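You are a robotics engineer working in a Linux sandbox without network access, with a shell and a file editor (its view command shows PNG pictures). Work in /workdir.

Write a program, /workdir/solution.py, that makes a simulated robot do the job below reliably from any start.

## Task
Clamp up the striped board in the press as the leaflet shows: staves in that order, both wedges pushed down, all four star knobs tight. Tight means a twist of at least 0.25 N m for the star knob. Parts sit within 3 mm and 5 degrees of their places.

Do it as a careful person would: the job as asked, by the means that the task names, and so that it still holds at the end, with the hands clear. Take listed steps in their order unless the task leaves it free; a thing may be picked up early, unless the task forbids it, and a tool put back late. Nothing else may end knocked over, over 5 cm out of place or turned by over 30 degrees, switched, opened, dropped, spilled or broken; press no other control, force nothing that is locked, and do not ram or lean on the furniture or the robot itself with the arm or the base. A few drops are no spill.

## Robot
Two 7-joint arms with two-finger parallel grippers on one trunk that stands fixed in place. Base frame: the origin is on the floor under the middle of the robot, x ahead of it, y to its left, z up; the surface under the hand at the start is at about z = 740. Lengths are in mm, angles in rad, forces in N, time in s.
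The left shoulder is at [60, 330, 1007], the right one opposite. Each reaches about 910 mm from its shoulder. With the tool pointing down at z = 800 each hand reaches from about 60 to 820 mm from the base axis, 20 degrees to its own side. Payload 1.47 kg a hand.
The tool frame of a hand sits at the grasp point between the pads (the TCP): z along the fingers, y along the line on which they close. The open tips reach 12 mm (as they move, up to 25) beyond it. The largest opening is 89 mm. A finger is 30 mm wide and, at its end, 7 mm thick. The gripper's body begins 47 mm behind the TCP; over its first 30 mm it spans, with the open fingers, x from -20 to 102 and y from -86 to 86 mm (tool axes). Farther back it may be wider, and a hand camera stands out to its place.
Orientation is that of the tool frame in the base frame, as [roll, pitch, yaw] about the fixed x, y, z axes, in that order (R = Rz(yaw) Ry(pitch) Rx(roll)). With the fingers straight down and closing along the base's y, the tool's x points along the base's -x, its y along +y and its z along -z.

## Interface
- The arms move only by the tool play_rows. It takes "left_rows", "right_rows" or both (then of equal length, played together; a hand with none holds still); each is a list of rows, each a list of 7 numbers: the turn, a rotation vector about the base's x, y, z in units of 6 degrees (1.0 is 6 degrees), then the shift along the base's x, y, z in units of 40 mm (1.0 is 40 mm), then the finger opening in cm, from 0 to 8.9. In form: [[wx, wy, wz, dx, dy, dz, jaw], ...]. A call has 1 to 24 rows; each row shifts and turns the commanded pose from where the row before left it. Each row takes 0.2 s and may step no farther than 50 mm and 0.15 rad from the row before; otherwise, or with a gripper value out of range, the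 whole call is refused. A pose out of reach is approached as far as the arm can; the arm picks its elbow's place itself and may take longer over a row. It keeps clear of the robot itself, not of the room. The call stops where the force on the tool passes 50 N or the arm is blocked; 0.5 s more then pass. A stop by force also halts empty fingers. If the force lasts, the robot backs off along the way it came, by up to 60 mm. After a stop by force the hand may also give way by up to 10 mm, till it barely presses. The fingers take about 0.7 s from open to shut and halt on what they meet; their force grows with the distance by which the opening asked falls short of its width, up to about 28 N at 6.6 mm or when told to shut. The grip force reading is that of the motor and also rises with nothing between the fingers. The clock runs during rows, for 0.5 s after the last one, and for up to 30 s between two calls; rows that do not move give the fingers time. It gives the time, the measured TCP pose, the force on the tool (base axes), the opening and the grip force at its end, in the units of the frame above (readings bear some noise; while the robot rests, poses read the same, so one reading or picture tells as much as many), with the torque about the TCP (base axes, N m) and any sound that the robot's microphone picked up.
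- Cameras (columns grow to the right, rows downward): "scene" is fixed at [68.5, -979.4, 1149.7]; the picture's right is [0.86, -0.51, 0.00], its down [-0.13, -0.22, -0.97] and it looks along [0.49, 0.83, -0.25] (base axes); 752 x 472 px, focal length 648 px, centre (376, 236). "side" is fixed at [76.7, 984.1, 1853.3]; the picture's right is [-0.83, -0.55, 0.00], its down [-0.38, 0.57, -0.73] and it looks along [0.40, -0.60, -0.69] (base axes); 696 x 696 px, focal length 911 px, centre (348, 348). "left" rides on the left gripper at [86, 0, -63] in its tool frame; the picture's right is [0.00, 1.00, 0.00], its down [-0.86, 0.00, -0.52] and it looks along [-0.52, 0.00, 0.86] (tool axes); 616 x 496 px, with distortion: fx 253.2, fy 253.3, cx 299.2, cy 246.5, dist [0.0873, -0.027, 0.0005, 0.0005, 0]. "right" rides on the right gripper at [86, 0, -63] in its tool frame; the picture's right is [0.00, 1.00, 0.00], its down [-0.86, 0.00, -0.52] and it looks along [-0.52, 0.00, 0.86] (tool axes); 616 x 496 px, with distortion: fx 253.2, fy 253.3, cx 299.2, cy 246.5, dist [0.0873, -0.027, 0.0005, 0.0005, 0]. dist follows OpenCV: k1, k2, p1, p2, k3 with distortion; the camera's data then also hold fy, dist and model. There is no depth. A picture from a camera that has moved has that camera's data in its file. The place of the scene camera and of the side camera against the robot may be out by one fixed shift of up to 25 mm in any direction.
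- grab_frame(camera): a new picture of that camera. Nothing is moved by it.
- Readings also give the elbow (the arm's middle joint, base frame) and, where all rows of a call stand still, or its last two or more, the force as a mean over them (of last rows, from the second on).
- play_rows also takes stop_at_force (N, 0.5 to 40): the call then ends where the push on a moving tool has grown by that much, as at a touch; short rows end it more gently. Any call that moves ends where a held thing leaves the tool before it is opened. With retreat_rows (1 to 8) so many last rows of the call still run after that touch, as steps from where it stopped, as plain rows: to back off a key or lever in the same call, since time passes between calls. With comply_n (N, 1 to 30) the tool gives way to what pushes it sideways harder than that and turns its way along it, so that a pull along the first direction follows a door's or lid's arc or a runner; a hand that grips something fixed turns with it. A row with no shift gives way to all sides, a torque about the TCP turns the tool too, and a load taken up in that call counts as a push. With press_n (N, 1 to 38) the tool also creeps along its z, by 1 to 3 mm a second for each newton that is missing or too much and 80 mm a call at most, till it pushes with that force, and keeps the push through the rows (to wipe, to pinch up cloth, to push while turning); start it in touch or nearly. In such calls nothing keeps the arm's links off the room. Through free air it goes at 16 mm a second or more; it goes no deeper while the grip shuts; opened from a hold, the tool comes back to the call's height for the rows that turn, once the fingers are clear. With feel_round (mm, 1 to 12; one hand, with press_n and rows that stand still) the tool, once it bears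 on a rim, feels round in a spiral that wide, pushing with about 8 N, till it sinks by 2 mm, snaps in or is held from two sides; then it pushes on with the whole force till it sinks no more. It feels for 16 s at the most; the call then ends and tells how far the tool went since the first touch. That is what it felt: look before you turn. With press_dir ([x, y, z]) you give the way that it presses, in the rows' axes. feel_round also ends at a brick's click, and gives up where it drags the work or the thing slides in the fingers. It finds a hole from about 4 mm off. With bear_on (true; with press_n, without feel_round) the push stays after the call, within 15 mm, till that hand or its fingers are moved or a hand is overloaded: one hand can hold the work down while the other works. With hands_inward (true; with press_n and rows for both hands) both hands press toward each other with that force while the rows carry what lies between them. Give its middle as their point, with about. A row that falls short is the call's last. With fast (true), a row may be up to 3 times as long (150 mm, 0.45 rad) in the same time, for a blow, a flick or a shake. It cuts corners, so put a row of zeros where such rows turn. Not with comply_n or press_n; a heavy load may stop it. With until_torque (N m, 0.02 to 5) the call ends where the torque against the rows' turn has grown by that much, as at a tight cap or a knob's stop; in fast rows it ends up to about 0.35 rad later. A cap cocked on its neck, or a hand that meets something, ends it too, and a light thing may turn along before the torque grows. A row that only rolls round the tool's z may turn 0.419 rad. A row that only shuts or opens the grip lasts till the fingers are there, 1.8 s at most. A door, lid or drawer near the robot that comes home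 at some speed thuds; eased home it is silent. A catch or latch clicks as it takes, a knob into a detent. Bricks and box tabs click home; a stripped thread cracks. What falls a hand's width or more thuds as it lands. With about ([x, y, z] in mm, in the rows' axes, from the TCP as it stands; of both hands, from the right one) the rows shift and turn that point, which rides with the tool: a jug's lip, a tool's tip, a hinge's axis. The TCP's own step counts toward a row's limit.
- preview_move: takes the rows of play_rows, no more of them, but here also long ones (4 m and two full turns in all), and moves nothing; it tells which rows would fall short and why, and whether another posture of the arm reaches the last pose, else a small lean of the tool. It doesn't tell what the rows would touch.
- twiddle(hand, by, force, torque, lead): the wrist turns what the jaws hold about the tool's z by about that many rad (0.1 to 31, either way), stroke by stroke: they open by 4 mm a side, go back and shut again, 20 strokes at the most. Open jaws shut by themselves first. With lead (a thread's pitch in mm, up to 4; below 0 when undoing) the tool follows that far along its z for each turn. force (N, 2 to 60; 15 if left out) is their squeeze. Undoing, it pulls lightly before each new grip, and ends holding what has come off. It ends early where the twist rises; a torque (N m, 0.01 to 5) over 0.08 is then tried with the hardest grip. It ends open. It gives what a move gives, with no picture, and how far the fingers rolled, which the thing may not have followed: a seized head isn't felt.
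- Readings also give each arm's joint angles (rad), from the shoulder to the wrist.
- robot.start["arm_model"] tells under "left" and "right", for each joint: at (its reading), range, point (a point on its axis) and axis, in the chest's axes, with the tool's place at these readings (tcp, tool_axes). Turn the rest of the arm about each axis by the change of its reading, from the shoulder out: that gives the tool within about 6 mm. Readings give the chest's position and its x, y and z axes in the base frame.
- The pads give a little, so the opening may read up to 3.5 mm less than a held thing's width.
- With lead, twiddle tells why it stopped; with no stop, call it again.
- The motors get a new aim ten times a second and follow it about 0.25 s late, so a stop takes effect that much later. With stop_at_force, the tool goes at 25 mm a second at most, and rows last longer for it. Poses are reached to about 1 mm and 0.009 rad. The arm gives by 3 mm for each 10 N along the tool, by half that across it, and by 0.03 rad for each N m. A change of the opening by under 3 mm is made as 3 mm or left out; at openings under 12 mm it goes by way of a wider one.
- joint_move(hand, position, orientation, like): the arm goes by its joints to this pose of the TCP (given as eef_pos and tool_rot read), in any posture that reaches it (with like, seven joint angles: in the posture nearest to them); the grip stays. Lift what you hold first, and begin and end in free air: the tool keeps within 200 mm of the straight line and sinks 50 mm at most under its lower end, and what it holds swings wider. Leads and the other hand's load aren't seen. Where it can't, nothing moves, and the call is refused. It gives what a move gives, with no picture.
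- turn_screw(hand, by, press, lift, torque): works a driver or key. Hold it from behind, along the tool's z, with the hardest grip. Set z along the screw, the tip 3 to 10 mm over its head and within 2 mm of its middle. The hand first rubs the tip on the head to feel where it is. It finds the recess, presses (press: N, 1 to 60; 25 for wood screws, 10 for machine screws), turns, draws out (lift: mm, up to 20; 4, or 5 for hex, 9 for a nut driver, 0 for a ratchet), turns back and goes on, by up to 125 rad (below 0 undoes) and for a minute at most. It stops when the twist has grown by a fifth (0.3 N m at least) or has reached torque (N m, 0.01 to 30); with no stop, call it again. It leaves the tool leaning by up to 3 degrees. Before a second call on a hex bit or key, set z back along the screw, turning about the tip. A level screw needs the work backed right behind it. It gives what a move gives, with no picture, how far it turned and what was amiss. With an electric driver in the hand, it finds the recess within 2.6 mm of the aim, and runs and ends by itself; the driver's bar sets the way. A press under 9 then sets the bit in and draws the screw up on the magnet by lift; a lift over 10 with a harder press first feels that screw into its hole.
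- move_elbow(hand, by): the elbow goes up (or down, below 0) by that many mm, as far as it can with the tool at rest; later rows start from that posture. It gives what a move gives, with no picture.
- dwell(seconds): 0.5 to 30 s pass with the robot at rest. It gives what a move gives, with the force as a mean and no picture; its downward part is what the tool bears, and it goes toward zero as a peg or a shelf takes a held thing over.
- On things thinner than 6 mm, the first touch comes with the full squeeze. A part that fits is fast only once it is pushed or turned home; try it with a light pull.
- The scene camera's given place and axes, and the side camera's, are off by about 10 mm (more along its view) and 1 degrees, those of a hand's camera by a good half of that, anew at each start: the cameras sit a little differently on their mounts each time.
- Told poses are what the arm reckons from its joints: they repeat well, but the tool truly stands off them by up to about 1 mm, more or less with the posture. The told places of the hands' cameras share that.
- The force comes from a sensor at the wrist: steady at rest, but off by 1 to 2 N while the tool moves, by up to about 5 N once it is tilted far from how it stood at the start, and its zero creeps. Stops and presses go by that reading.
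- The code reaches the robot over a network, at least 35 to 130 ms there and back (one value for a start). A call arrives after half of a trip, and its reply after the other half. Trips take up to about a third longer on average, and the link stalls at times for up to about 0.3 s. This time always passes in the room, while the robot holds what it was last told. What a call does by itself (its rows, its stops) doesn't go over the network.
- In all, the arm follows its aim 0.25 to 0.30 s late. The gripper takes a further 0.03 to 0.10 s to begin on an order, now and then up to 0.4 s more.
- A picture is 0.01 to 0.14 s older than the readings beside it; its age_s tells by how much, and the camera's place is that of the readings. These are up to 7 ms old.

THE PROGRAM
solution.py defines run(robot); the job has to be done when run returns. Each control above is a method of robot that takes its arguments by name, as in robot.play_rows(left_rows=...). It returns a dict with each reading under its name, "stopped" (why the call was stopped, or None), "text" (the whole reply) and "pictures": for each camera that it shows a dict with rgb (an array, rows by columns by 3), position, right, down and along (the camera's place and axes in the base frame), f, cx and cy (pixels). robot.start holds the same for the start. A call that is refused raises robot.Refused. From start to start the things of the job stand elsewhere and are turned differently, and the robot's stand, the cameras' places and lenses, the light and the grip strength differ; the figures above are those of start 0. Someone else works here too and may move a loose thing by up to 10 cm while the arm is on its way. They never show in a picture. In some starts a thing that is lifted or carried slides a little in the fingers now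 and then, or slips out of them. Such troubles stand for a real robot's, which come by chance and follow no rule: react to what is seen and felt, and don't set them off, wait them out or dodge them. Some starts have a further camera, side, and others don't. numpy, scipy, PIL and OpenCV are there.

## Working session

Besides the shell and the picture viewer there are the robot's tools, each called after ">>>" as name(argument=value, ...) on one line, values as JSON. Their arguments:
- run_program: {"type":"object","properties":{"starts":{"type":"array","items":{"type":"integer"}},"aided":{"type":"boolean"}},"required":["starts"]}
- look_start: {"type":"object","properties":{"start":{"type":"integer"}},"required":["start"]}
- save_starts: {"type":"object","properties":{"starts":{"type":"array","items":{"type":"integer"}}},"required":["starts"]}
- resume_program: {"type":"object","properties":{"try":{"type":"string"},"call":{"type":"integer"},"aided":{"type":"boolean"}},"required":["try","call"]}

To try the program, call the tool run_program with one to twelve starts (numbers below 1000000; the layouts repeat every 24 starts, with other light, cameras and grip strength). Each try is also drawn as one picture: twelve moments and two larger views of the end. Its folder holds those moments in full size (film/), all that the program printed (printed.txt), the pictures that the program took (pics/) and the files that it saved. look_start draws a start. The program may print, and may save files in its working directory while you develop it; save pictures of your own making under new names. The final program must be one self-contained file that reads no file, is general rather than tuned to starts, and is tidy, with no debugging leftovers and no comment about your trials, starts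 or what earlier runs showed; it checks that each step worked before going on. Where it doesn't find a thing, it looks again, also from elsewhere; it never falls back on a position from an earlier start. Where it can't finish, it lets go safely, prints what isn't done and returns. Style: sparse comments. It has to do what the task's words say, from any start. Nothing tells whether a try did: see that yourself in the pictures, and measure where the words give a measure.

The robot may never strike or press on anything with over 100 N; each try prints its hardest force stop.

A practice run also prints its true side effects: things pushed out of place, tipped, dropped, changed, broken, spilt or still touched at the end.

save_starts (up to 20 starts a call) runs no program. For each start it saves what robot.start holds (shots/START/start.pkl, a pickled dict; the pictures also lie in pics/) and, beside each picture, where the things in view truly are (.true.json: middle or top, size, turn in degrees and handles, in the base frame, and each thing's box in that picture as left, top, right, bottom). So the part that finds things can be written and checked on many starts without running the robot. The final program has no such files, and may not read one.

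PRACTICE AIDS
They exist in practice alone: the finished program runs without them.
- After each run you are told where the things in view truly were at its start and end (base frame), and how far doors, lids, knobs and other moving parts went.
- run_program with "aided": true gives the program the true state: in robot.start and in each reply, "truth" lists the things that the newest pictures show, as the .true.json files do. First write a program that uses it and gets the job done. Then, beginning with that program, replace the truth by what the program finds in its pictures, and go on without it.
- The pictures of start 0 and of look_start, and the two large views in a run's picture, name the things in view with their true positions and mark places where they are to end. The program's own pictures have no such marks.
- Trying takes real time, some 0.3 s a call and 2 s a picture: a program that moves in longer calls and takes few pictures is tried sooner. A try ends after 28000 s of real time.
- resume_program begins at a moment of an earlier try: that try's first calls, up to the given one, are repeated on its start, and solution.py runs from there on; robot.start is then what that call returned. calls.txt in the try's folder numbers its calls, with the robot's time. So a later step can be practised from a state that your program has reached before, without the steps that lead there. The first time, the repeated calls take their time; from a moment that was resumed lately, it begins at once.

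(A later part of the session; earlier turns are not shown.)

```bash
cd /workdir; cat src/c_arm.py src/d_plan.py
```

```text
from b_vis import *
# ---------------------------------------------------------------- arms

DOWN = np.diag([1.0, -1, -1, 1])


class Trouble(Exception):
    """A step did not go as it should."""


def tool_pose(x, y, z, yaw=0.0, tilt=0.0):
    """Fingers down, camera towards yaw; a tilt points the fingers that way too and raises the camera."""
    return flat(x, y, z, yaw) @ turned(0, -tilt, 0) @ DOWN


def yaw_and_swing(T):
    """Splits tool poses into a yaw and a turn about a level axis that leans the tool."""
    z = T[..., :3, 2]
    lean = np.arccos(np.clip(-z[..., 2], -1, 1)) / np.maximum(np.hypot(z[..., 0], z[..., 1]), 1e-9)
    yaw = np.arctan2(T[..., 1, 0] + T[..., 0, 1], T[..., 0, 0] - T[..., 1, 1])
    return yaw, np.stack([z[..., 1] * lean, -z[..., 0] * lean], -1)


class Arm:
    STRETCH, TWIST = 640, rad(138)  # limits: wrist from the shoulder, yaw from the arm's bearing

    def __init__(self, robot, side, readings):
        self.robot, self.side, self.readings, self.eye = robot, side, readings, Eye()
        self.sign = 1 if side == "left" else -1
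        self.shoulder = np.array(robot.start["chest position"]) + robot.start["arm_model"][side]["point"][0]
        self.opening, self.bias = 89.0, np.zeros(3)
        self.sync()

    def read(self, name):
        return np.array(self.readings[f"{self.side}_{name}"], float)

    @property
    def pose(self):
        return frame(Rotation.from_euler("xyz", self.read("tool_rot")).as_matrix(), self.read("eef_pos") + self.bias)

    @property
    def target(self):
        return self.pose_at(self.aim)

    @property
    def gap(self):
        return float(self.read("finger_gap"))

    def bearing(self, T):
        return heading(T[..., :3, 3] - self.shoulder)

    def twist(self, T):
        return wrap(yaw_and_swing(T)[0] - self.bearing(T))

    def stretch(self, T):
        offset, z = T[..., :3, 3] - self.shoulder, T[..., :3, 2]
        along = (offset * z).sum(-1)
        return np.hypot(along - 246.8, norm(offset - along[..., None] * z, axis=-1) - 76)

    def reaches(self, T):
        near = norm((T[..., :3, 3] - 246.8 * T[..., :3, 2] - self.shoulder)[..., :2], axis=-1)
        near = near < 235 + 150 * ramp(T[..., 2, 2], -0.75, -0.35)
        outward = abs(wrap(heading(T[..., :3, 2]) - self.bearing(T))) < 1
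        upright = T[..., 2, 2] < np.where(outward, -0.24, -0.75)
        return (self.stretch(T) < self.STRETCH) & (abs(self.twist(T)) < self.TWIST) & ~near & upright

    def within_reach(self, T):
        """The pose, drawn in towards the shoulder as far as it has to be."""
        T = T.copy()
        while self.stretch(T) > self.STRETCH + 2 and norm(T[:2, 3] - self.shoulder[:2]) > 300:
            T[:2, 3] -= 0.004 * (T[:2, 3] - self.shoulder[:2])
        return T

    def coordinates(self, T, twist=0.0):
        """Position, yaw and swing; the yaw is unwound to suit the wrist joint."""
        yaw, swing = yaw_and_swing(T)
        middle = self.bearing(T) + twist
        return np.r_[T[:3, 3], middle + wrap(yaw - middle), swing]

    @staticmethod
    def pose_at(q):
        return frame(rotv((q[4], q[5], 0)), q[:3]) @ flat(0, 0, 0, q[3]) @ DOWN

    def sync(self):
        self.aim = self.coordinates(self.pose, self.sign * self.read("joint angles")[6])

    def steps(self, start, poses, stride=40, turn=0.13):
        """Coordinates from start on through the poses."""
        path = [start]
        for T in poses:
            a, b = path[-1], self.coordinates(T)
            n = int(np.ceil(max(norm((b - a)[:3]) / stride, norm((b - a)[3:]) / turn, 1e-3)))
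            path += [a + (b - a) * k / n for k in range(1, n + 1)]
        return path

    def go(self, *poses, opening=None, stride=40, turn=0.13, pause=0, **options):
        """Moves through the poses. Returns why it was stopped, or None."""
        self.opening = self.opening if opening is None else float(np.clip(opening, 0, 89))
        path = self.steps(self.aim, poses, stride, turn)
        path += [path[-1]] * pause
        turns = [self.pose_at(q)[:3, :3] for q in path]
        rows = [[*logv(R1 @ R0.T) / rad(6), *(q1 - q0)[:3] / 40, self.opening / 10]
                for q0, q1, R0, R1 in zip(path, path[1:], turns, turns[1:])]
        for i in range(0, len(rows), 24):
            self.readings.update(self.robot.play_rows(**{f"{self.side}_rows": rows[i:i + 24]}, **options))
            if self.readings["stopped"]:
                break
        self.aim = path[-1]
        shift, turn = difference(self.pose, self.target)
        if self.readings["stopped"] or shift > 5 or turn > 0.04:
            self.sync()
        return self.readings["stopped"]

    def settle(self, T):
        """Goes to a pose and corrects the aim for where the arm really stands."""
        for gain in (0.8, 0.6, 0.5, 0):
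            if self.go(T, stride=12):
                raise Trouble("the hand was stopped on its way")
            miss = self.coordinates(self.pose) - self.aim
            if norm(miss[:2]) < 0.55 and abs(miss[2]) < 0.9 and abs(miss[3]) < 0.005:
                break
            self.aim = self.aim + gain * miss
        note("settle", miss[:3], miss[3:] * 100)

    def rise(self, height):
        return self.go(self.within_reach(raised(self.target, height)), stride=18)

    def touch(self, shift, force, stride=1.0):
        """Moves by a shift until something stops the hand. Returns whether it did."""
        return bool(self.go(frame(p=shift) @ self.target, stride=stride, stop_at_force=force))

    def lift_elbow(self):
        """The elbow drifts sideways as the arm works, and would run a shoulder joint to its end."""
        wrist = (self.pose[:3, 3] - 246.8 * self.pose[:3, 2] - self.shoulder)[:2]
        elbow = (self.read("elbow") - self.shoulder)[:2]
        if abs(wrist[0] * elbow[1] - wrist[1] * elbow[0]) > 65 * norm(wrist):
            self.readings.update(self.robot.move_elbow(hand=self.side, by=300))
            self.sync()

    def tangled(self):
        """Leaning the hand far can flip the wrist or the shoulder over, which spoils the arm's reach."""
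        return abs(self.read("joint angles")[[2, 4]]).max() > 1.7

    def untangle(self, T):
        usual = [-self.sign * self.bearing(T), 0.1, 0, 1.9, 0, 1.2, self.sign * self.twist(T)]
        self.readings.update(self.robot.joint_move(hand=self.side, position=(T[:3, 3] - self.bias).tolist(), like=list(map(float, usual)),
                                                   orientation=Rotation.from_matrix(T[:3, :3]).as_euler("xyz").tolist()))
        self.sync()

    def grip(self, opening):
        self.go(opening=opening, pause=1)

    def look(self):
        self.go(pause=1)
        return View(self.robot.grab_frame(camera=self.side)["pictures"][self.side], self.eye, self.pose, self.gap)
from c_arm import *
# ---------------------------------------------------------------- planning

def clearance(poses, shape, things):
    """For each pose of the shape, its least distance from the things and the table, up to 20 mm."""
    boxes = np.asarray(poses)[:, None] @ shape.box_poses
    turns, centres, halves = boxes[..., :3, :3], boxes[..., :3, 3], shape.box_halves
    least = np.minimum((centres[..., 2] - (abs(turns[..., 2, :]) * halves).sum(-1)).min(1) - TABLE, 20)
    for thing in things:
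        for box, half in zip(thing.pose @ thing.kind.shape.box_poses, thing.kind.shape.box_halves):
            offset = (centres - box[:3, 3]) @ box[:3, :3]
            extent = (abs(box[:3, :3].T @ turns) @ halves[..., None])[..., 0]
            n, m = np.nonzero((abs(offset) - half - extent).max(-1) < 20)
            if len(n):
                own = np.swapaxes(box[:3, :3].T @ turns[n, m], 1, 2)
                crossed = np.cross(own[:, :, None], np.eye(3)).reshape(-1, 9, 3)
                crossed /= norm(crossed, axis=2, keepdims=True) + 1e-6
                axes = np.concatenate([np.broadcast_to(np.eye(3), own.shape), own, crossed], 1)
                gaps = (abs(axes @ offset[n, m][..., None]) - abs(axes @ np.swapaxes(own, 1, 2)) @ halves[m][..., None])[..., 0]
                np.minimum.at(least, n, (gaps - abs(axes) @ half).max(1))
    return least


TILTS = rad(np.array([0, 4, 8, 12, 16, 20, 25, 30, 35, 40, 45, 50, 55]))
PAD_X, PAD_BACK = (a.ravel() for a in np.meshgrid(np.linspace(-15, 15, 16), np.linspace(0, 40, 21)))


def grasp(kind, up, closing, tilt, depth, offset=0.0):
    """A tool pose in the thing's frame, with the pads' lowest corner at a depth under the thing's top."""
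    ahead = np.cross(up, closing)
    z = np.sin(tilt) * ahead - np.cos(tilt) * up
    pad_z = finger_reach(grip_width(kind, closing)) - PAD_BACK
    low, forward = pad_z * np.cos(tilt) - PAD_X * np.sin(tilt), pad_z * np.sin(tilt) + PAD_X * np.cos(tilt)
    under = low - low.max() + depth
    middle = forward[(under >= 0) & (under <= 12)].mean()
    origin = up * (abs(up) @ kind.half - depth + low.max()) + ahead * (offset - middle)
    return frame(np.array([np.cross(closing, z), closing, z]).T, origin)


def grip_width(kind, closing):
    return 38.0 if kind is KNOB else 2 * abs(closing) @ kind.half


def square_grasps(kind, pose):
    """Grasps of an upright thing: (tool poses in its frame, widths, costs)."""
    up, long = np.eye(3)[2] * np.sign(pose[2, 2]), kind.long
    closings = circle(0, 0, 0, 1, 36) if kind is KNOB else circle(0, 0, 0, 1, 4)[1::2]
    depths = {8: 2, 13: 0.6, 18: 0} if long else {12: 3, 18: 0} if kind is KNOB else {22: 0}
    poses, widths, costs = [], [], []
    for closing in closings:
        for tilt in TILTS:
            for depth, depth_cost in depths.items():
                for offset in (-70, -50, -25, 0, 8, 16, 24, 40, 60) if long else (0,):
                    G = grasp(kind, up, closing, tilt, depth + 4 * np.sin(tilt) * long * (depth < 18), offset)
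                    cost = 7 * tilt + depth_cost + 0.05 * abs(offset)
                    if long:
                        end = apply(inv(G @ CAMERA), np.cross(up, closing) * kind.half[0] + up * 11)
                        cost += 5 * ramp(-end[1] / max(end[2], 1), 0.72, 0.9)
                    poses.append(G), widths.append(grip_width(kind, closing)), costs.append(cost)
    return np.array(poses), np.array(widths), np.array(costs)


def turning_grasps(kind, pose):
    """Grasps of a toppled thing, with the tilts that a quarter turn in the fingers calls for."""
    vertical, (x, y, z) = pose[2, :3], np.eye(3)
    up = levelled(pose)[2, :3].round()
    if kind.long:
        sides = product((z, -z), (y, -y)) if up[0] else [(up, z), (up, -z)]
        choices = product(sides, (-20, -15, 0), (13, 17), (-30, 0, 30))
    else:
        closings, depths = ([x, -x] if up[1] else [y, -y]), (14, 19, 24)
        if kind is KNOB and vertical[2] < -0.95:
            closings, depths = circle(0, 0, 0, 1, 12), (19,)
        elif kind is KNOB:
            across = np.cross(vertical, z) / norm(vertical[:2])
            up, closings, depths = vertical, [across, -across], (24, 29)
        choices = product(product([up], closings), (-20, -15, 0, 15, 30, 45, 70), depths, (-10, -5, 0, 5, 10))
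    poses, widths, costs = [], [], []
    for (up, closing), tilt, depth, offset in choices:
        middle = 5 * np.cross(up, closing)[2] * (kind is KNOB)
        poses.append(grasp(kind, up, closing, rad(tilt), depth, middle + offset)), widths.append(grip_width(kind, closing))
        costs.append(abs(tilt + 20) / 40 + abs(offset) / kind.half[0] * 3 - depth / 8)
    return np.array(poses), np.array(widths), np.array(costs)


def rough_grasps(kind, pose):
    """Grasps with level fingers round a thing that lies askew, good only for lifting it to the table."""
    poses, widths, costs = [], [], []
    for yaw in heading(pose[:3, 0]) + rad(np.arange(0, 360, 180 if kind.long else 20)):
        for offset in range(-60, 61, 15) if kind.long else (-6, 0, 6):
            level = flat(*pose[:3, 3], yaw) @ flat(offset, 0, offset * pose[2, 0] * np.cos(yaw - heading(pose[:3, 0])) * kind.long)
            points = apply(inv(flat(*pose[:3, 3], yaw)) @ pose, kind.corners * (not kind.long, 1, 1))
            low, high = points.min(0), points.max(0)
            box = Kind(kind.name, kind.shape, (high - low) / 2)
            for tilt, share in product(rad(np.array((0, 20, 40))), (0.55, 0.8)):
                G = grasp(box, np.eye(3)[2], np.eye(3)[1], tilt, min(share * (high - low)[2] + 2, 32))
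                poses.append(inv(pose) @ level @ frame(p=(low + high) / 2) @ G), widths.append((high - low)[1])
                costs.append(3 * tilt + abs(offset) * (0.04 if kind.long else 0.2) - 6 * share + widths[-1] / 5)
    return np.array(poses), np.array(widths), np.array(costs)


def strain(arm, tools):
    """The cost of working at these tool poses, for being near the arm's limits."""
    cost = 0.12 * np.maximum(arm.stretch(tools) - 615, 0) + 3 * np.maximum(abs(arm.twist(tools)) - 2, 0)
    aside = abs(wrap(heading(tools[..., :3, 2]) - arm.bearing(tools))) * ramp(tools[..., 2, 2], -0.75, -0.4)
    return np.where(arm.reaches(tools), cost + 3 * aside ** 2, np.inf)


def crowding(tools, opening, things):
    room = clearance(tools, hand_shape(opening), things)
    return np.where(room > 1.2, 2 * np.maximum(3.5 - room, 0), np.inf)


class Picks:
    """The ways in which an arm can take hold of a thing, each with the opening to come down with."""

    def __init__(self, arm, thing, others, rough=False):
        self.arm, self.thing, self.others, self.rough = arm, thing, others, rough
        poses, widths, costs = (rough_grasps if rough else turning_grasps if thing.toppled else square_grasps)(thing.kind, thing.pose)
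        costs = costs + strain(arm, thing.pose @ poses)
        ok = np.isfinite(costs)
        poses, widths, costs = poses[ok], widths[ok], costs[ok]
        extra, openings = np.full(len(costs), np.inf), np.zeros(len(costs))
        for width in set(np.ceil(widths / 2) * 2):
            for play, play_cost in ((20, 0), (12, 0.7), (7, 2.5)):
                i = np.flatnonzero((np.ceil(widths / 2) * 2 == width) & (extra > play_cost))
                if len(i):
                    cost = crowding(thing.pose @ poses[i], width + play, others) + play_cost
                    better = cost < extra[i]
                    extra[i[better]], openings[i[better]] = cost[better], width + play
        ok = np.isfinite(extra)
        self.poses, self.widths, self.openings, self.costs = poses[ok], widths[ok], openings[ok], (costs + extra)[ok]

    def plan(self, goals):
        """The cheapest pick that also sets the thing on one of the goals, which are (pose, cost), or None."""
        best = best_put(self.arm, self.thing.kind, self.poses, self.widths, self.costs, goals, self.others)
        if best:
            cost, i, goal = best
            return Plan(self, cost, i, goals)


def best_put(arm, kind, holds, widths, costs, goals, others):
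    """Of the holds (tool poses in the thing's frame) and the goals, the best pair: (cost, hold's index, thing's pose)."""
    if not len(holds):
        return None
    poses = np.array([pose @ twin for pose, _ in goals for twin in kind.twins])
    tools = poses[:, None] @ holds
    total = np.repeat([cost for _, cost in goals], len(kind.twins))[:, None] + costs + strain(arm, tools)
    if kind is KNOB:
        total -= 0.3 * arm.twist(tools)
    order = np.argsort(total, axis=None)[:min(np.isfinite(total).sum(), 2400)]
    best = None
    for start in range(0, len(order), 150):
        g, i = np.unravel_index(order[start:start + 150], total.shape)
        if best and best[0] <= total[g[0], i[0]]:
            break
        cost = total[g, i] + crowding(tools[g, i], widths[i].max() + 3, others)
        k = cost.argmin()
        if cost[k] < (best[0] if best else np.inf):
            best = cost[k], i[k], poses[g[k]]
    return best


class Plan:
    def __init__(self, picks, cost, i, goals):
        self.arm, self.thing, self.rough, self.cost, self.goals, self.final = picks.arm, picks.thing, picks.rough, cost, goals, True
        self.hold, self.width, self.opening = picks.poses[i], picks.widths[i], picks.openings[i]

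    @property
    def tool(self):
        return self.thing.pose @ self.hold


def cheapest(plans):
    return min(filter(None, plans), key=lambda plan: plan.cost, default=None)


def spacing(a, b):
    """Roughly how far the long axes of two things are apart."""
    p, q = (apply(thing.pose, np.linspace(-1, 1, 9)[:, None] * (thing.kind.half[0], 0, 0)) for thing in (a, b))
    return norm(p[:, None] - q, axis=2).min()


def shove_starts(thing, push, opening):
    """Tool poses, with their costs, from which the fingers move a stick along the x axis of push."""
    up, backs, starts = np.eye(3)[2], np.arange(6, 180, 2), []
    for closing in circle(0, 0, 0, 1, 4)[1::2] if opening else circle(0, 0, 0, 1, 4):
        for tilt, depth in product(TILTS[::2], (17, 11)):
            G = grasp(thing.kind, up, closing, tilt, depth + 3 * (opening > 0) * (depth < 17))
            tools = np.array([push @ flat(-back, 0, 0) @ G for back in backs])
            starts.append((tools[np.argmax(clearance(tools, hand_shape(opening), [thing]) > 4)], 3 * tilt + 1.5 * (depth < 17)))
    return starts


def prospect(arms, thing, others):
    """The cost of picking a stick up where it lies, or else a measure of how near it can be drawn."""
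    costs = np.concatenate([Picks(arm, thing, others).costs for arm in arms])
    if len(costs):
        return costs.min()
    towards = min(((arm.shoulder - thing.at) * (1, 1, 0) for arm in arms), key=norm)
    poses = [frame(p=towards / norm(towards) * d + (0, 0, 4)) @ thing.pose for d in range(10, 130, 10)]
    return 10 + (norm(towards) - 8 * np.cumprod(clearance(poses, thing.kind.shape, others) > 2).sum()) / 25


def shoves(arms, thing, others):
    """Ways to push or hook a stick along the table: (cost, arm, thing, opening, tool pose, shift, where it ends)."""
    level, half, ways = flat(*thing.at, heading(thing.pose[:3, 0])), thing.kind.half[0], []
    room = min(clearance([raised(thing.pose, 4)], thing.kind.shape, others)[0] - 0.5, 3)
    sideways = [(side * pi / 2, offset, 0 if offset else 60) for side in (-1, 1) for offset in (0, -80, 80)]
    for turn, offset, opening in [(0, 0, 0), (pi, 0, 0)] + sideways if thing.kind.long and not thing.toppled else ():
        push = level @ flat(offset, 0, 0, turn)
        ahead, starts = push[:3, 0], shove_starts(thing, push, opening)
        for distance in (30, 50, 70, 90, 120) + (150,) * (opening > 0):
            if offset:
                pivot = apply(level, (-np.sign(offset) * half / 2, 0, 0))
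                pose = swung(thing.pose, pivot, np.sign(offset * turn) * np.arctan(distance / (abs(offset) + half / 2)))
            else:
                pose = frame(p=distance * ahead) @ thing.pose
            if clearance([raised(pose, 4)], thing.kind.shape, others)[0] < room or pose[0, 3] < 340:
                break
            shift, options = (distance + 4) * ahead, [(np.inf, None, None)]
            for arm in arms:
                for start, cost in starts:
                    path = np.array([frame(p=shift * t) @ start for t in np.linspace(0, 1, 5)])
                    cost += strain(arm, path).max()
                    if np.isfinite(cost):
                        options.append((cost + crowding(path, opening, others).max(), arm, start))
            cost, arm, start = min(options, key=lambda option: option[0])
            if np.isfinite(cost):
                cost += prospect(arms, Thing(thing.kind, pose), others) + distance / 50 + abs(offset) / 60
                ways.append((cost, arm, thing, opening, start, shift, pose))
    return ways
```

```bash
cd /workdir; sed -n 1,370p src/e_job.py
```

```text
from d_plan import *
# ---------------------------------------------------------------- the job

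class Job:
    def __init__(self, robot):
        self.readings = dict(robot.start)
        self.left, self.right = self.arms = [Arm(robot, side, self.readings) for side in ("left", "right")]
        self.things, self.press, self.table = [], None, None
        self.lost = []  # things that are no longer where they were last known
        self.active, self.held, self.hold, self.width, self.origin = None, None, None, 0.0, None
        self.knobs = {}
        self.packed = 0.0  # width of the staves that lie against the fence

    def others(self, *things):
        return [thing for thing in self.things if thing not in things and thing is not self.held]

    def spare(self, kind):
        return [thing for thing in self.things if thing.kind is kind and thing.loose]

    def missing(self, kind):
        return STOCK.get(kind, 1) - sum(thing.kind is kind for thing in self.things)

    def lose(self, thing):
        self.things.remove(thing)
        self.lost.append(thing)

    def on_press(self, thing):
        return (footprint(thing.kind, thing.pose) & footprint(PRESS, self.press.pose)).sum() > 20

    # ------------------------------------------------------------ moving

    def use(self, arm):
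        if self.active not in (None, arm):
            self.park(self.active)
        self.active = arm

    def park(self, arm):
        home = tool_pose(410, arm.shoulder[1] + 280 * arm.sign, TABLE + 260, 0.6 * arm.sign)
        self.cross(arm, home, None if self.held else 89)
        if arm.tangled():
            arm.untangle(home)
            self.check_hold(arm)

    def travel(self, arm, goal, opening=None):
        if arm.tangled() and not self.held:
            self.park(arm)
        self.cross(arm, goal, opening)
        if difference(arm.pose, goal)[0] > 5:
            self.move(arm, goal)
        if np.greater(difference(arm.pose, goal), (8, 0.06)).any():
            self.park(arm)
            raise Trouble("the hand fell short")

    def cross(self, arm, goal, opening):
        """Goes up, across and down to the goal, as low as is clear."""
        start, others = arm.target, self.others()
        hands = [hand_shape(gap) for gap in {arm.gap, arm.gap if opening is None else opening}]
        lowest = max(start[2, 3], goal[2, 3])
        for z, draw_in in [(z, d) for z in np.arange(lowest, max(lowest, TABLE + 300) + 1, 14) for d in (0, 0.15, 0.3)]:
            a, b = (arm.within_reach(raised(T, z - T[2, 3])) for T in (start, goal))
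            inner = [frame(T[:3, :3], T[:3, 3] + draw_in * (arm.shoulder - T[:3, 3]) * (1, 1, 0)) for T in (a, b)]
            via = [a, *inner, b] if draw_in else [a, b]
            path = np.array([arm.pose_at(q) for q in arm.steps(arm.coordinates(a), via[1:], 15, 0.1)])
            room = min(clearance(path, hand, others).min() for hand in hands)
            if self.held:
                room = min(room, clearance(path @ inv(self.hold), self.held.kind.shape, others).min())
            if room > 12:
                break
        else:
            raise Trouble("no clear way for the hand")
        note("travel", arm.side, z, draw_in, goal)
        if z - start[2, 3] > 5 and start[2, 3] < TABLE + 130:
            self.move(arm, via.pop(0), stride=30)
        arm.lift_elbow()
        self.move(arm, *via, goal, opening=opening)

    def move(self, arm, *poses, **options):
        stopped = arm.go(*poses, **options)
        self.check_hold(arm)
        if stopped:
            raise Trouble(f"the hand was stopped: {stopped}")

    def check_hold(self, arm):
        if self.held:
            self.held.pose = arm.pose @ inv(self.hold)
            if arm.gap < self.width - 5:
                thing, self.held = self.held, None
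                self.lose(thing)
                raise Trouble(f"the {thing.kind.name} slipped out")

    # ------------------------------------------------------------ looking

    def look_from(self, arm, x, y, height, yaw=0, tilt=30):
        self.use(arm)
        self.travel(arm, arm.within_reach(tool_pose(x, y, TABLE + height, rad(yaw), rad(tilt))), 89)
        return arm.look()

    def overview(self, arm):
        stands = [(400, 420, 15), (720, 440, 30), (590, 130, 30)] if arm is self.left else [(400, -350, 15), (720, -330, 30), (450, 0, 20)]
        return [self.look_from(arm, x, y, 250, 0, tilt) for x, y, tilt in stands]

    def sight_press(self, arm):
        """Looks over the table and calibrates the arm's camera on the press. Returns the views and the press's pose."""
        views = self.overview(arm)
        press = find_press(views)
        for x, y in ((620, 250), (620, -150), (480, 100)):
            if press is None:
                views.append(self.look_from(arm, x, y, 270))
                press = find_press(views)
        if press is None:
            raise Trouble("the press was not found")
        x, y, _ = apply(press, (-120, 0, 0))
        views += [self.look_from(arm, x, y + 15 * (arm.sign - 1), 160, yaw, 15) for yaw in (-80, 80)]
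        seen = {view: pose for view in views[2:] if (pose := find_press([view], press)) is not None}
        press, support = calibrate(list(seen), list(seen.values())) if len(seen) > 1 else (None, 0)
        note("press", press, support, inv(CAMERA) @ arm.eye.mount)
        if support < 0.6:
            arm.eye = Eye()
            raise Trouble("the press was not seen well enough")
        return views, press

    def survey(self):
        """Finds the press and the parts, and makes both arms agree on where the press is."""
        sightings = [self.sight_press(arm) for arm in self.arms]
        pose, views = mean_on_table([press for _, press in sightings]), []
        for arm, (own, press) in zip(self.arms, sightings):
            bias = apply(pose, (-90, 0, 0)) - apply(press, (-90, 0, 0))
            arm.bias, arm.aim[:3] = arm.bias + bias, arm.aim[:3] + bias
            for view in own:
                view.tool = frame(p=bias) @ view.tool
                view.refresh()
            views += own
        self.press = Thing(PRESS, pose)
        self.things, self.table = [self.press], find_table(views, pose)
        leaflet = find_leaflet(views, pose)
        if leaflet is not None:
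            self.things.append(Thing(LEAFLET, leaflet))
        self.find_missing(views)

    def open_area(self, without=None):
        """The part of the grid where the table is free."""
        area = self.table.copy()
        for thing in self.others(without):
            area &= ~footprint(thing.kind, thing.pose)
        return area

    def find_missing(self, views):
        for kind in (HOLDER, *STOCK):
            if self.missing(kind):
                self.things += find_parts(kind, views, self.open_area(), self.others(), self.missing(kind))

    def update(self, view, near):
        """Measures the loose things near a point anew, and looks for those that are no longer where they were."""
        gone = []
        for thing in self.others():
            if thing.loose and norm((thing.at - near)[:2]) < 90 + thing.kind.half[0] and showing([view], thing.at):
                guesses = [thing.pose] + [thing.pose @ flat(0, 0, 0, pi)] * (thing.kind is WEDGE)
                merit, pose = judge(thing.kind, guesses, [view], self.others(thing))
                note("update", thing.kind.name, merit, pose, pose[:3, 3] - thing.at)
                if merit > 0.5:
                    thing.pose = pose
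                else:
                    gone.append(thing)
        for thing in gone:
            self.lose(thing)
        self.find_missing([view])
        note("view", view, self)

    def look_round(self, kind, point):
        """Looks from three sides for a thing that may lie any way about a point."""
        arm = min(self.arms, key=lambda arm: norm(point - arm.shoulder) - 120 * (arm is self.active))
        bearing = heading(point - arm.shoulder)
        x, y, _ = apply(flat(*arm.shoulder, bearing), (max(norm((point - arm.shoulder)[:2]) - 40, 340), 0, 0))
        yaws = sorted((-70, 0, 70), reverse=bool(arm.twist(arm.target) > 0))
        views = [self.look_from(arm, x, y, 170, np.degrees(bearing) + yaw, 15) for yaw in yaws]
        merit, pose = locate(kind, views, self.others(), point, 200)
        note("located", kind.name, merit, pose)
        if merit > 0.55:
            self.things.append(Thing(kind, pose))
        self.find_missing(views)
        note("view", views[-1], self)

    def recover(self):
        """Looks for the lost things where they were last known."""
        while self.lost:
            thing = self.lost[-1]
            if thing.kind in STOCK and self.missing(thing.kind):
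                note("dropped", thing.kind.name, thing.pose)
                self.look_round(thing.kind, thing.at)
            self.lost.pop()

    def search(self, kind):
        """Looks over the whole table until a spare thing of the kind is known."""
        views = []
        for arm in sorted(self.arms, key=lambda arm: arm is not self.active):
            views += self.overview(arm)
            self.find_missing(views)
            if self.spare(kind):
                return
        points = [np.array((x, y, TABLE)) for x in (420, 760) for y in (-380, -80, 220, 520)]
        hints = [locate(kind, showing(views, point), self.others(), point, 190) for point in points if showing(views, point)]
        for merit, pose in sorted(hints, key=lambda hint: -hint[0])[:3]:
            if merit > 0.3 and not self.spare(kind):
                self.look_round(kind, pose[:3, 3])
        if not self.spare(kind):
            raise Trouble(f"no {kind.name} was found")

    # ------------------------------------------------------------ choosing

    def spots(self, thing, rest=None):
        """Free places on the table to set a thing down, upright unless a rest is given; the handiest first."""
        kind, spots = thing.kind, []
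        rest = kind.rests[0] if rest is None else rest
        room = cv2.distanceTransform(self.open_area(thing).astype(np.uint8), cv2.DIST_L2, 5) * CELL
        half, tilted = abs(rest[:3, :3]) @ kind.half, rest[2, 2] < 0.9
        along = np.linspace(-1, 1, 9)[:, None] * (half - min(half[:2])) * (1, 1, 0)
        yaws = rad(np.arange(0, 360, 15) if tilted else np.arange(0, 1 if kind is KNOB else 180 if kind.long else 360, 30))
        for x, y, yaw in product(range(340, 700, 30), range(-420, 540, 30), yaws):
            i, j, _ = ((apply(flat(x, y, 0, yaw), along) - (GRID_X[0, 0], GRID_Y[0, 0], 0)) / CELL).astype(int).T
            margin = room[i, j].min() - min(half[:2])
            if margin > 20:
                cost = np.hypot(x - 450, y - self.press.at[1] / 2) / 100 + max(55 - margin, 0) / 8
                spots.append((flat(x, y, 0, yaw) @ rest, cost + abs(wrap(yaw)) * (kind is WEDGE and not tilted)))
        return sorted(spots, key=lambda spot: spot[1])

    def direct(self, thing, goals, others):
        plans = [Picks(arm, thing, others).plan(goals) for arm in self.arms]
        for plan in filter(None, plans):
            plan.cost += 0.8 * (plan.arm is not self.active)
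        return cheapest(plans)

    def by_way_of_table(self, thing, spots, goals=None, rough=False):
        """A plan that sets the thing down on a spot, from where it can be taken straight to one of the goals."""
        others, plans = self.others(thing), []
        picks = [p for p in (Picks(arm, thing, others, rough) for arm in self.arms) if len(p.costs)]
        for spot in spots if picks else ():
            plan = cheapest(p.plan([spot]) for p in picks)
            onward = plan and (self.direct(Thing(thing.kind, spot[0]), goals, others) if goals else plan)
            if onward:
                plan.cost, plan.final = plan.cost + onward.cost + 6, False
                plans.append(plan)
                if len(plans) == 5:
                    break
        return cheapest(plans)

    def choose(self, things, goals):
        plans = [plan for plan in (self.direct(thing, goals, self.others(thing)) for thing in things) if plan]
        if min([plan.cost for plan in plans], default=np.inf) > 13:
            plans += filter(None, (self.by_way_of_table(thing, self.spots(thing)[:80], goals) for thing in things))
        return min(plans, key=lambda plan: plan.cost - plan.thing.at[0] / 120, default=None)

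    def righting(self, thing):
        """A plan that sets a toppled thing down a quarter turn nearer to upright."""
        if thing.toppled == 1:
            return self.by_way_of_table(thing, self.spots(thing))
        return self.by_way_of_table(thing, self.spots(thing, thing.kind.rests[1]), self.spots(thing)[:100])

    def lifting_out(self, thing):
        """A plan that takes a thing however it can be taken, and sets it down as it is on a free spot."""
        rest = thing.kind.on_table(flat(0, 0, 0, -heading(thing.pose[:3, 0]))[:3, :3] @ thing.pose[:3, :3])
        return self.by_way_of_table(thing, self.spots(thing, rest)[:300], rough=True)

    # ------------------------------------------------------------ handling

    def stand_off(self, arm, tool):
        """Where the camera has a good look at what the tool is about to touch."""
        return arm.within_reach(raised(tool, 62) @ flat(0, 0, -35))

    def still_there(self, arm, thing, tool):
        """Has a close look before the tool goes to a thing. Returns how far it lies off, or None if it was moved."""
        self.use(arm)
        self.travel(arm, self.stand_off(arm, tool), 89)
        before = thing.pose
        self.update(arm.look(), thing.at)
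        shift, turn = difference(before, thing.pose)
        if thing in self.things and shift < 8 and (turn < 0.3 or thing.kind is KNOB):
            return frame(p=thing.at - before[:3, 3]) if thing.kind is KNOB else thing.pose @ inv(before)

    def take(self, kind, goals):
        """Picks up a thing of the kind so that it can be set on one of the goals. Returns the arm."""
        if self.held:
            if self.held.kind is kind and not kind.turns_needed(self.origin) and self.way_to_put(goals):
                return self.active
            self.set_down(self.active, self.spots(self.held)[:80])
        for _ in range(14):
            self.recover()
            if not self.spare(kind):
                self.search(kind)
            astray = [thing for thing in self.things if thing.loose and thing.kind in STOCK and (thing.toppled or self.on_press(thing))]
            things = astray[:1] or self.spare(kind)
            plan = self.righting(things[0]) if things[0].toppled else things[0].kind is kind and self.choose(things, goals)
            if astray or kind is WEDGE:
                plan = plan or cheapest(map(self.lifting_out, things))
            if not plan:
                self.make_room(things)
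            elif self.pick(plan):
                if plan.final:
                    return plan.arm
                self.set_down(plan.arm, plan.goals)
                if plan.rough or (plan.thing.toppled and plan.thing.kind is KNOB):
                    self.lose(plan.thing)
        raise Trouble(f"no {kind.name} could be picked up")

    def descend(self, arm, tool, height=30):
        """Brings empty fingers down to a pose, feeling their way."""
        arm.settle(raised(tool, height))
        if arm.go(tool, stride=5, stop_at_force=6):
            arm.rise(60)
            raise Trouble("the fingers met something on their way down")

    def pick(self, plan):
        """Returns whether the thing was taken; it is not if a close look calls for a new plan."""
        arm, thing, tool = plan.arm, plan.thing, plan.tool
        note("plan", arm.side, thing.kind.name, plan.final, plan.cost, thing.pose, plan.tool, plan.opening, plan.goals[0][0])
        offset = self.still_there(arm, thing, tool)
        if offset is None:
            return False
        tool = offset @ tool
        if clearance([tool], hand_shape(plan.opening), self.others(thing))[0] < 0.8 or arm.stretch(tool) > arm.STRETCH + 3:
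            return False
        arm.go(arm.within_reach(raised(tool, 50)), opening=plan.opening)
        try:
            self.descend(arm, tool, 34)
            arm.grip(0)
            note("gap", arm.gap, plan.width)
            least, most = plan.width + np.array((-plan.width + 9, 8) if plan.rough else (-4 - 8 * (thing.kind is WEDGE), 2.5))
            if not least < arm.gap < most:
                arm.grip(max(plan.opening, arm.gap + 6))
                arm.rise(60)
                raise Trouble(f"the fingers did not close on the {thing.kind.name}")
        except Trouble:
            self.lose(thing)
            raise
        slip = inv(tool) @ arm.pose
        slip = nudge((slip[0, 3], 0, slip[2, 3], 0, 100 * logv(slip[:3, :3])[1], 0))
        self.held, self.hold, self.width, self.origin = thing, inv(thing.pose) @ tool @ slip, arm.gap, thing.pose
        self.move(arm, arm.within_reach(raised(arm.target, 30)), stride=10)
        return True

    def room_plans(self, things):
        """For things that cannot be picked up as they lie: the best shove, and a plan to move a neighbour instead."""
        ways = [way for thing in things for way in shoves(self.arms, thing, self.others(thing))]
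        way = min(ways, key=lambda way: way[0], default=None)
        if way is None or way[0] > 30:
            apart = {other: min(spacing(thing, other) for thing in things) for other in self.others(*things) if other.loose}
            for other in sorted(apart, key=apart.get):
                if apart[other] < (60 if other.kind is KNOB else 120) and other.kind is not HOLDER:
                    plan = self.direct(other, self.spots(other)[:40], self.others(other))
                    if plan:
                        return None, plan
        return way, None

    def make_room(self, things):
        if self.on_press(things[0]):
            self.lose(things[0])
            raise Trouble(f"the {things[0].kind.name} cannot be taken off the press")
        way, plan = self.room_plans(things)
        if way:
            self.shove(*way[1:])
        elif not plan:
            raise Trouble(f"the {things[0].kind.name} cannot be reached")
        elif self.pick(plan):
            self.set_down(plan.arm, plan.goals)

    def shove(self, arm, thing, opening, start, shift, pose):
        note("shove", arm.side, thing.kind.name, thing.pose, opening, start, shift, pose)
        offset = self.still_there(arm, thing, start)
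        if offset is not None:
            arm.go(arm.within_reach(raised(offset @ start, 50)), opening=opening)
            self.descend(arm, offset @ start)
```

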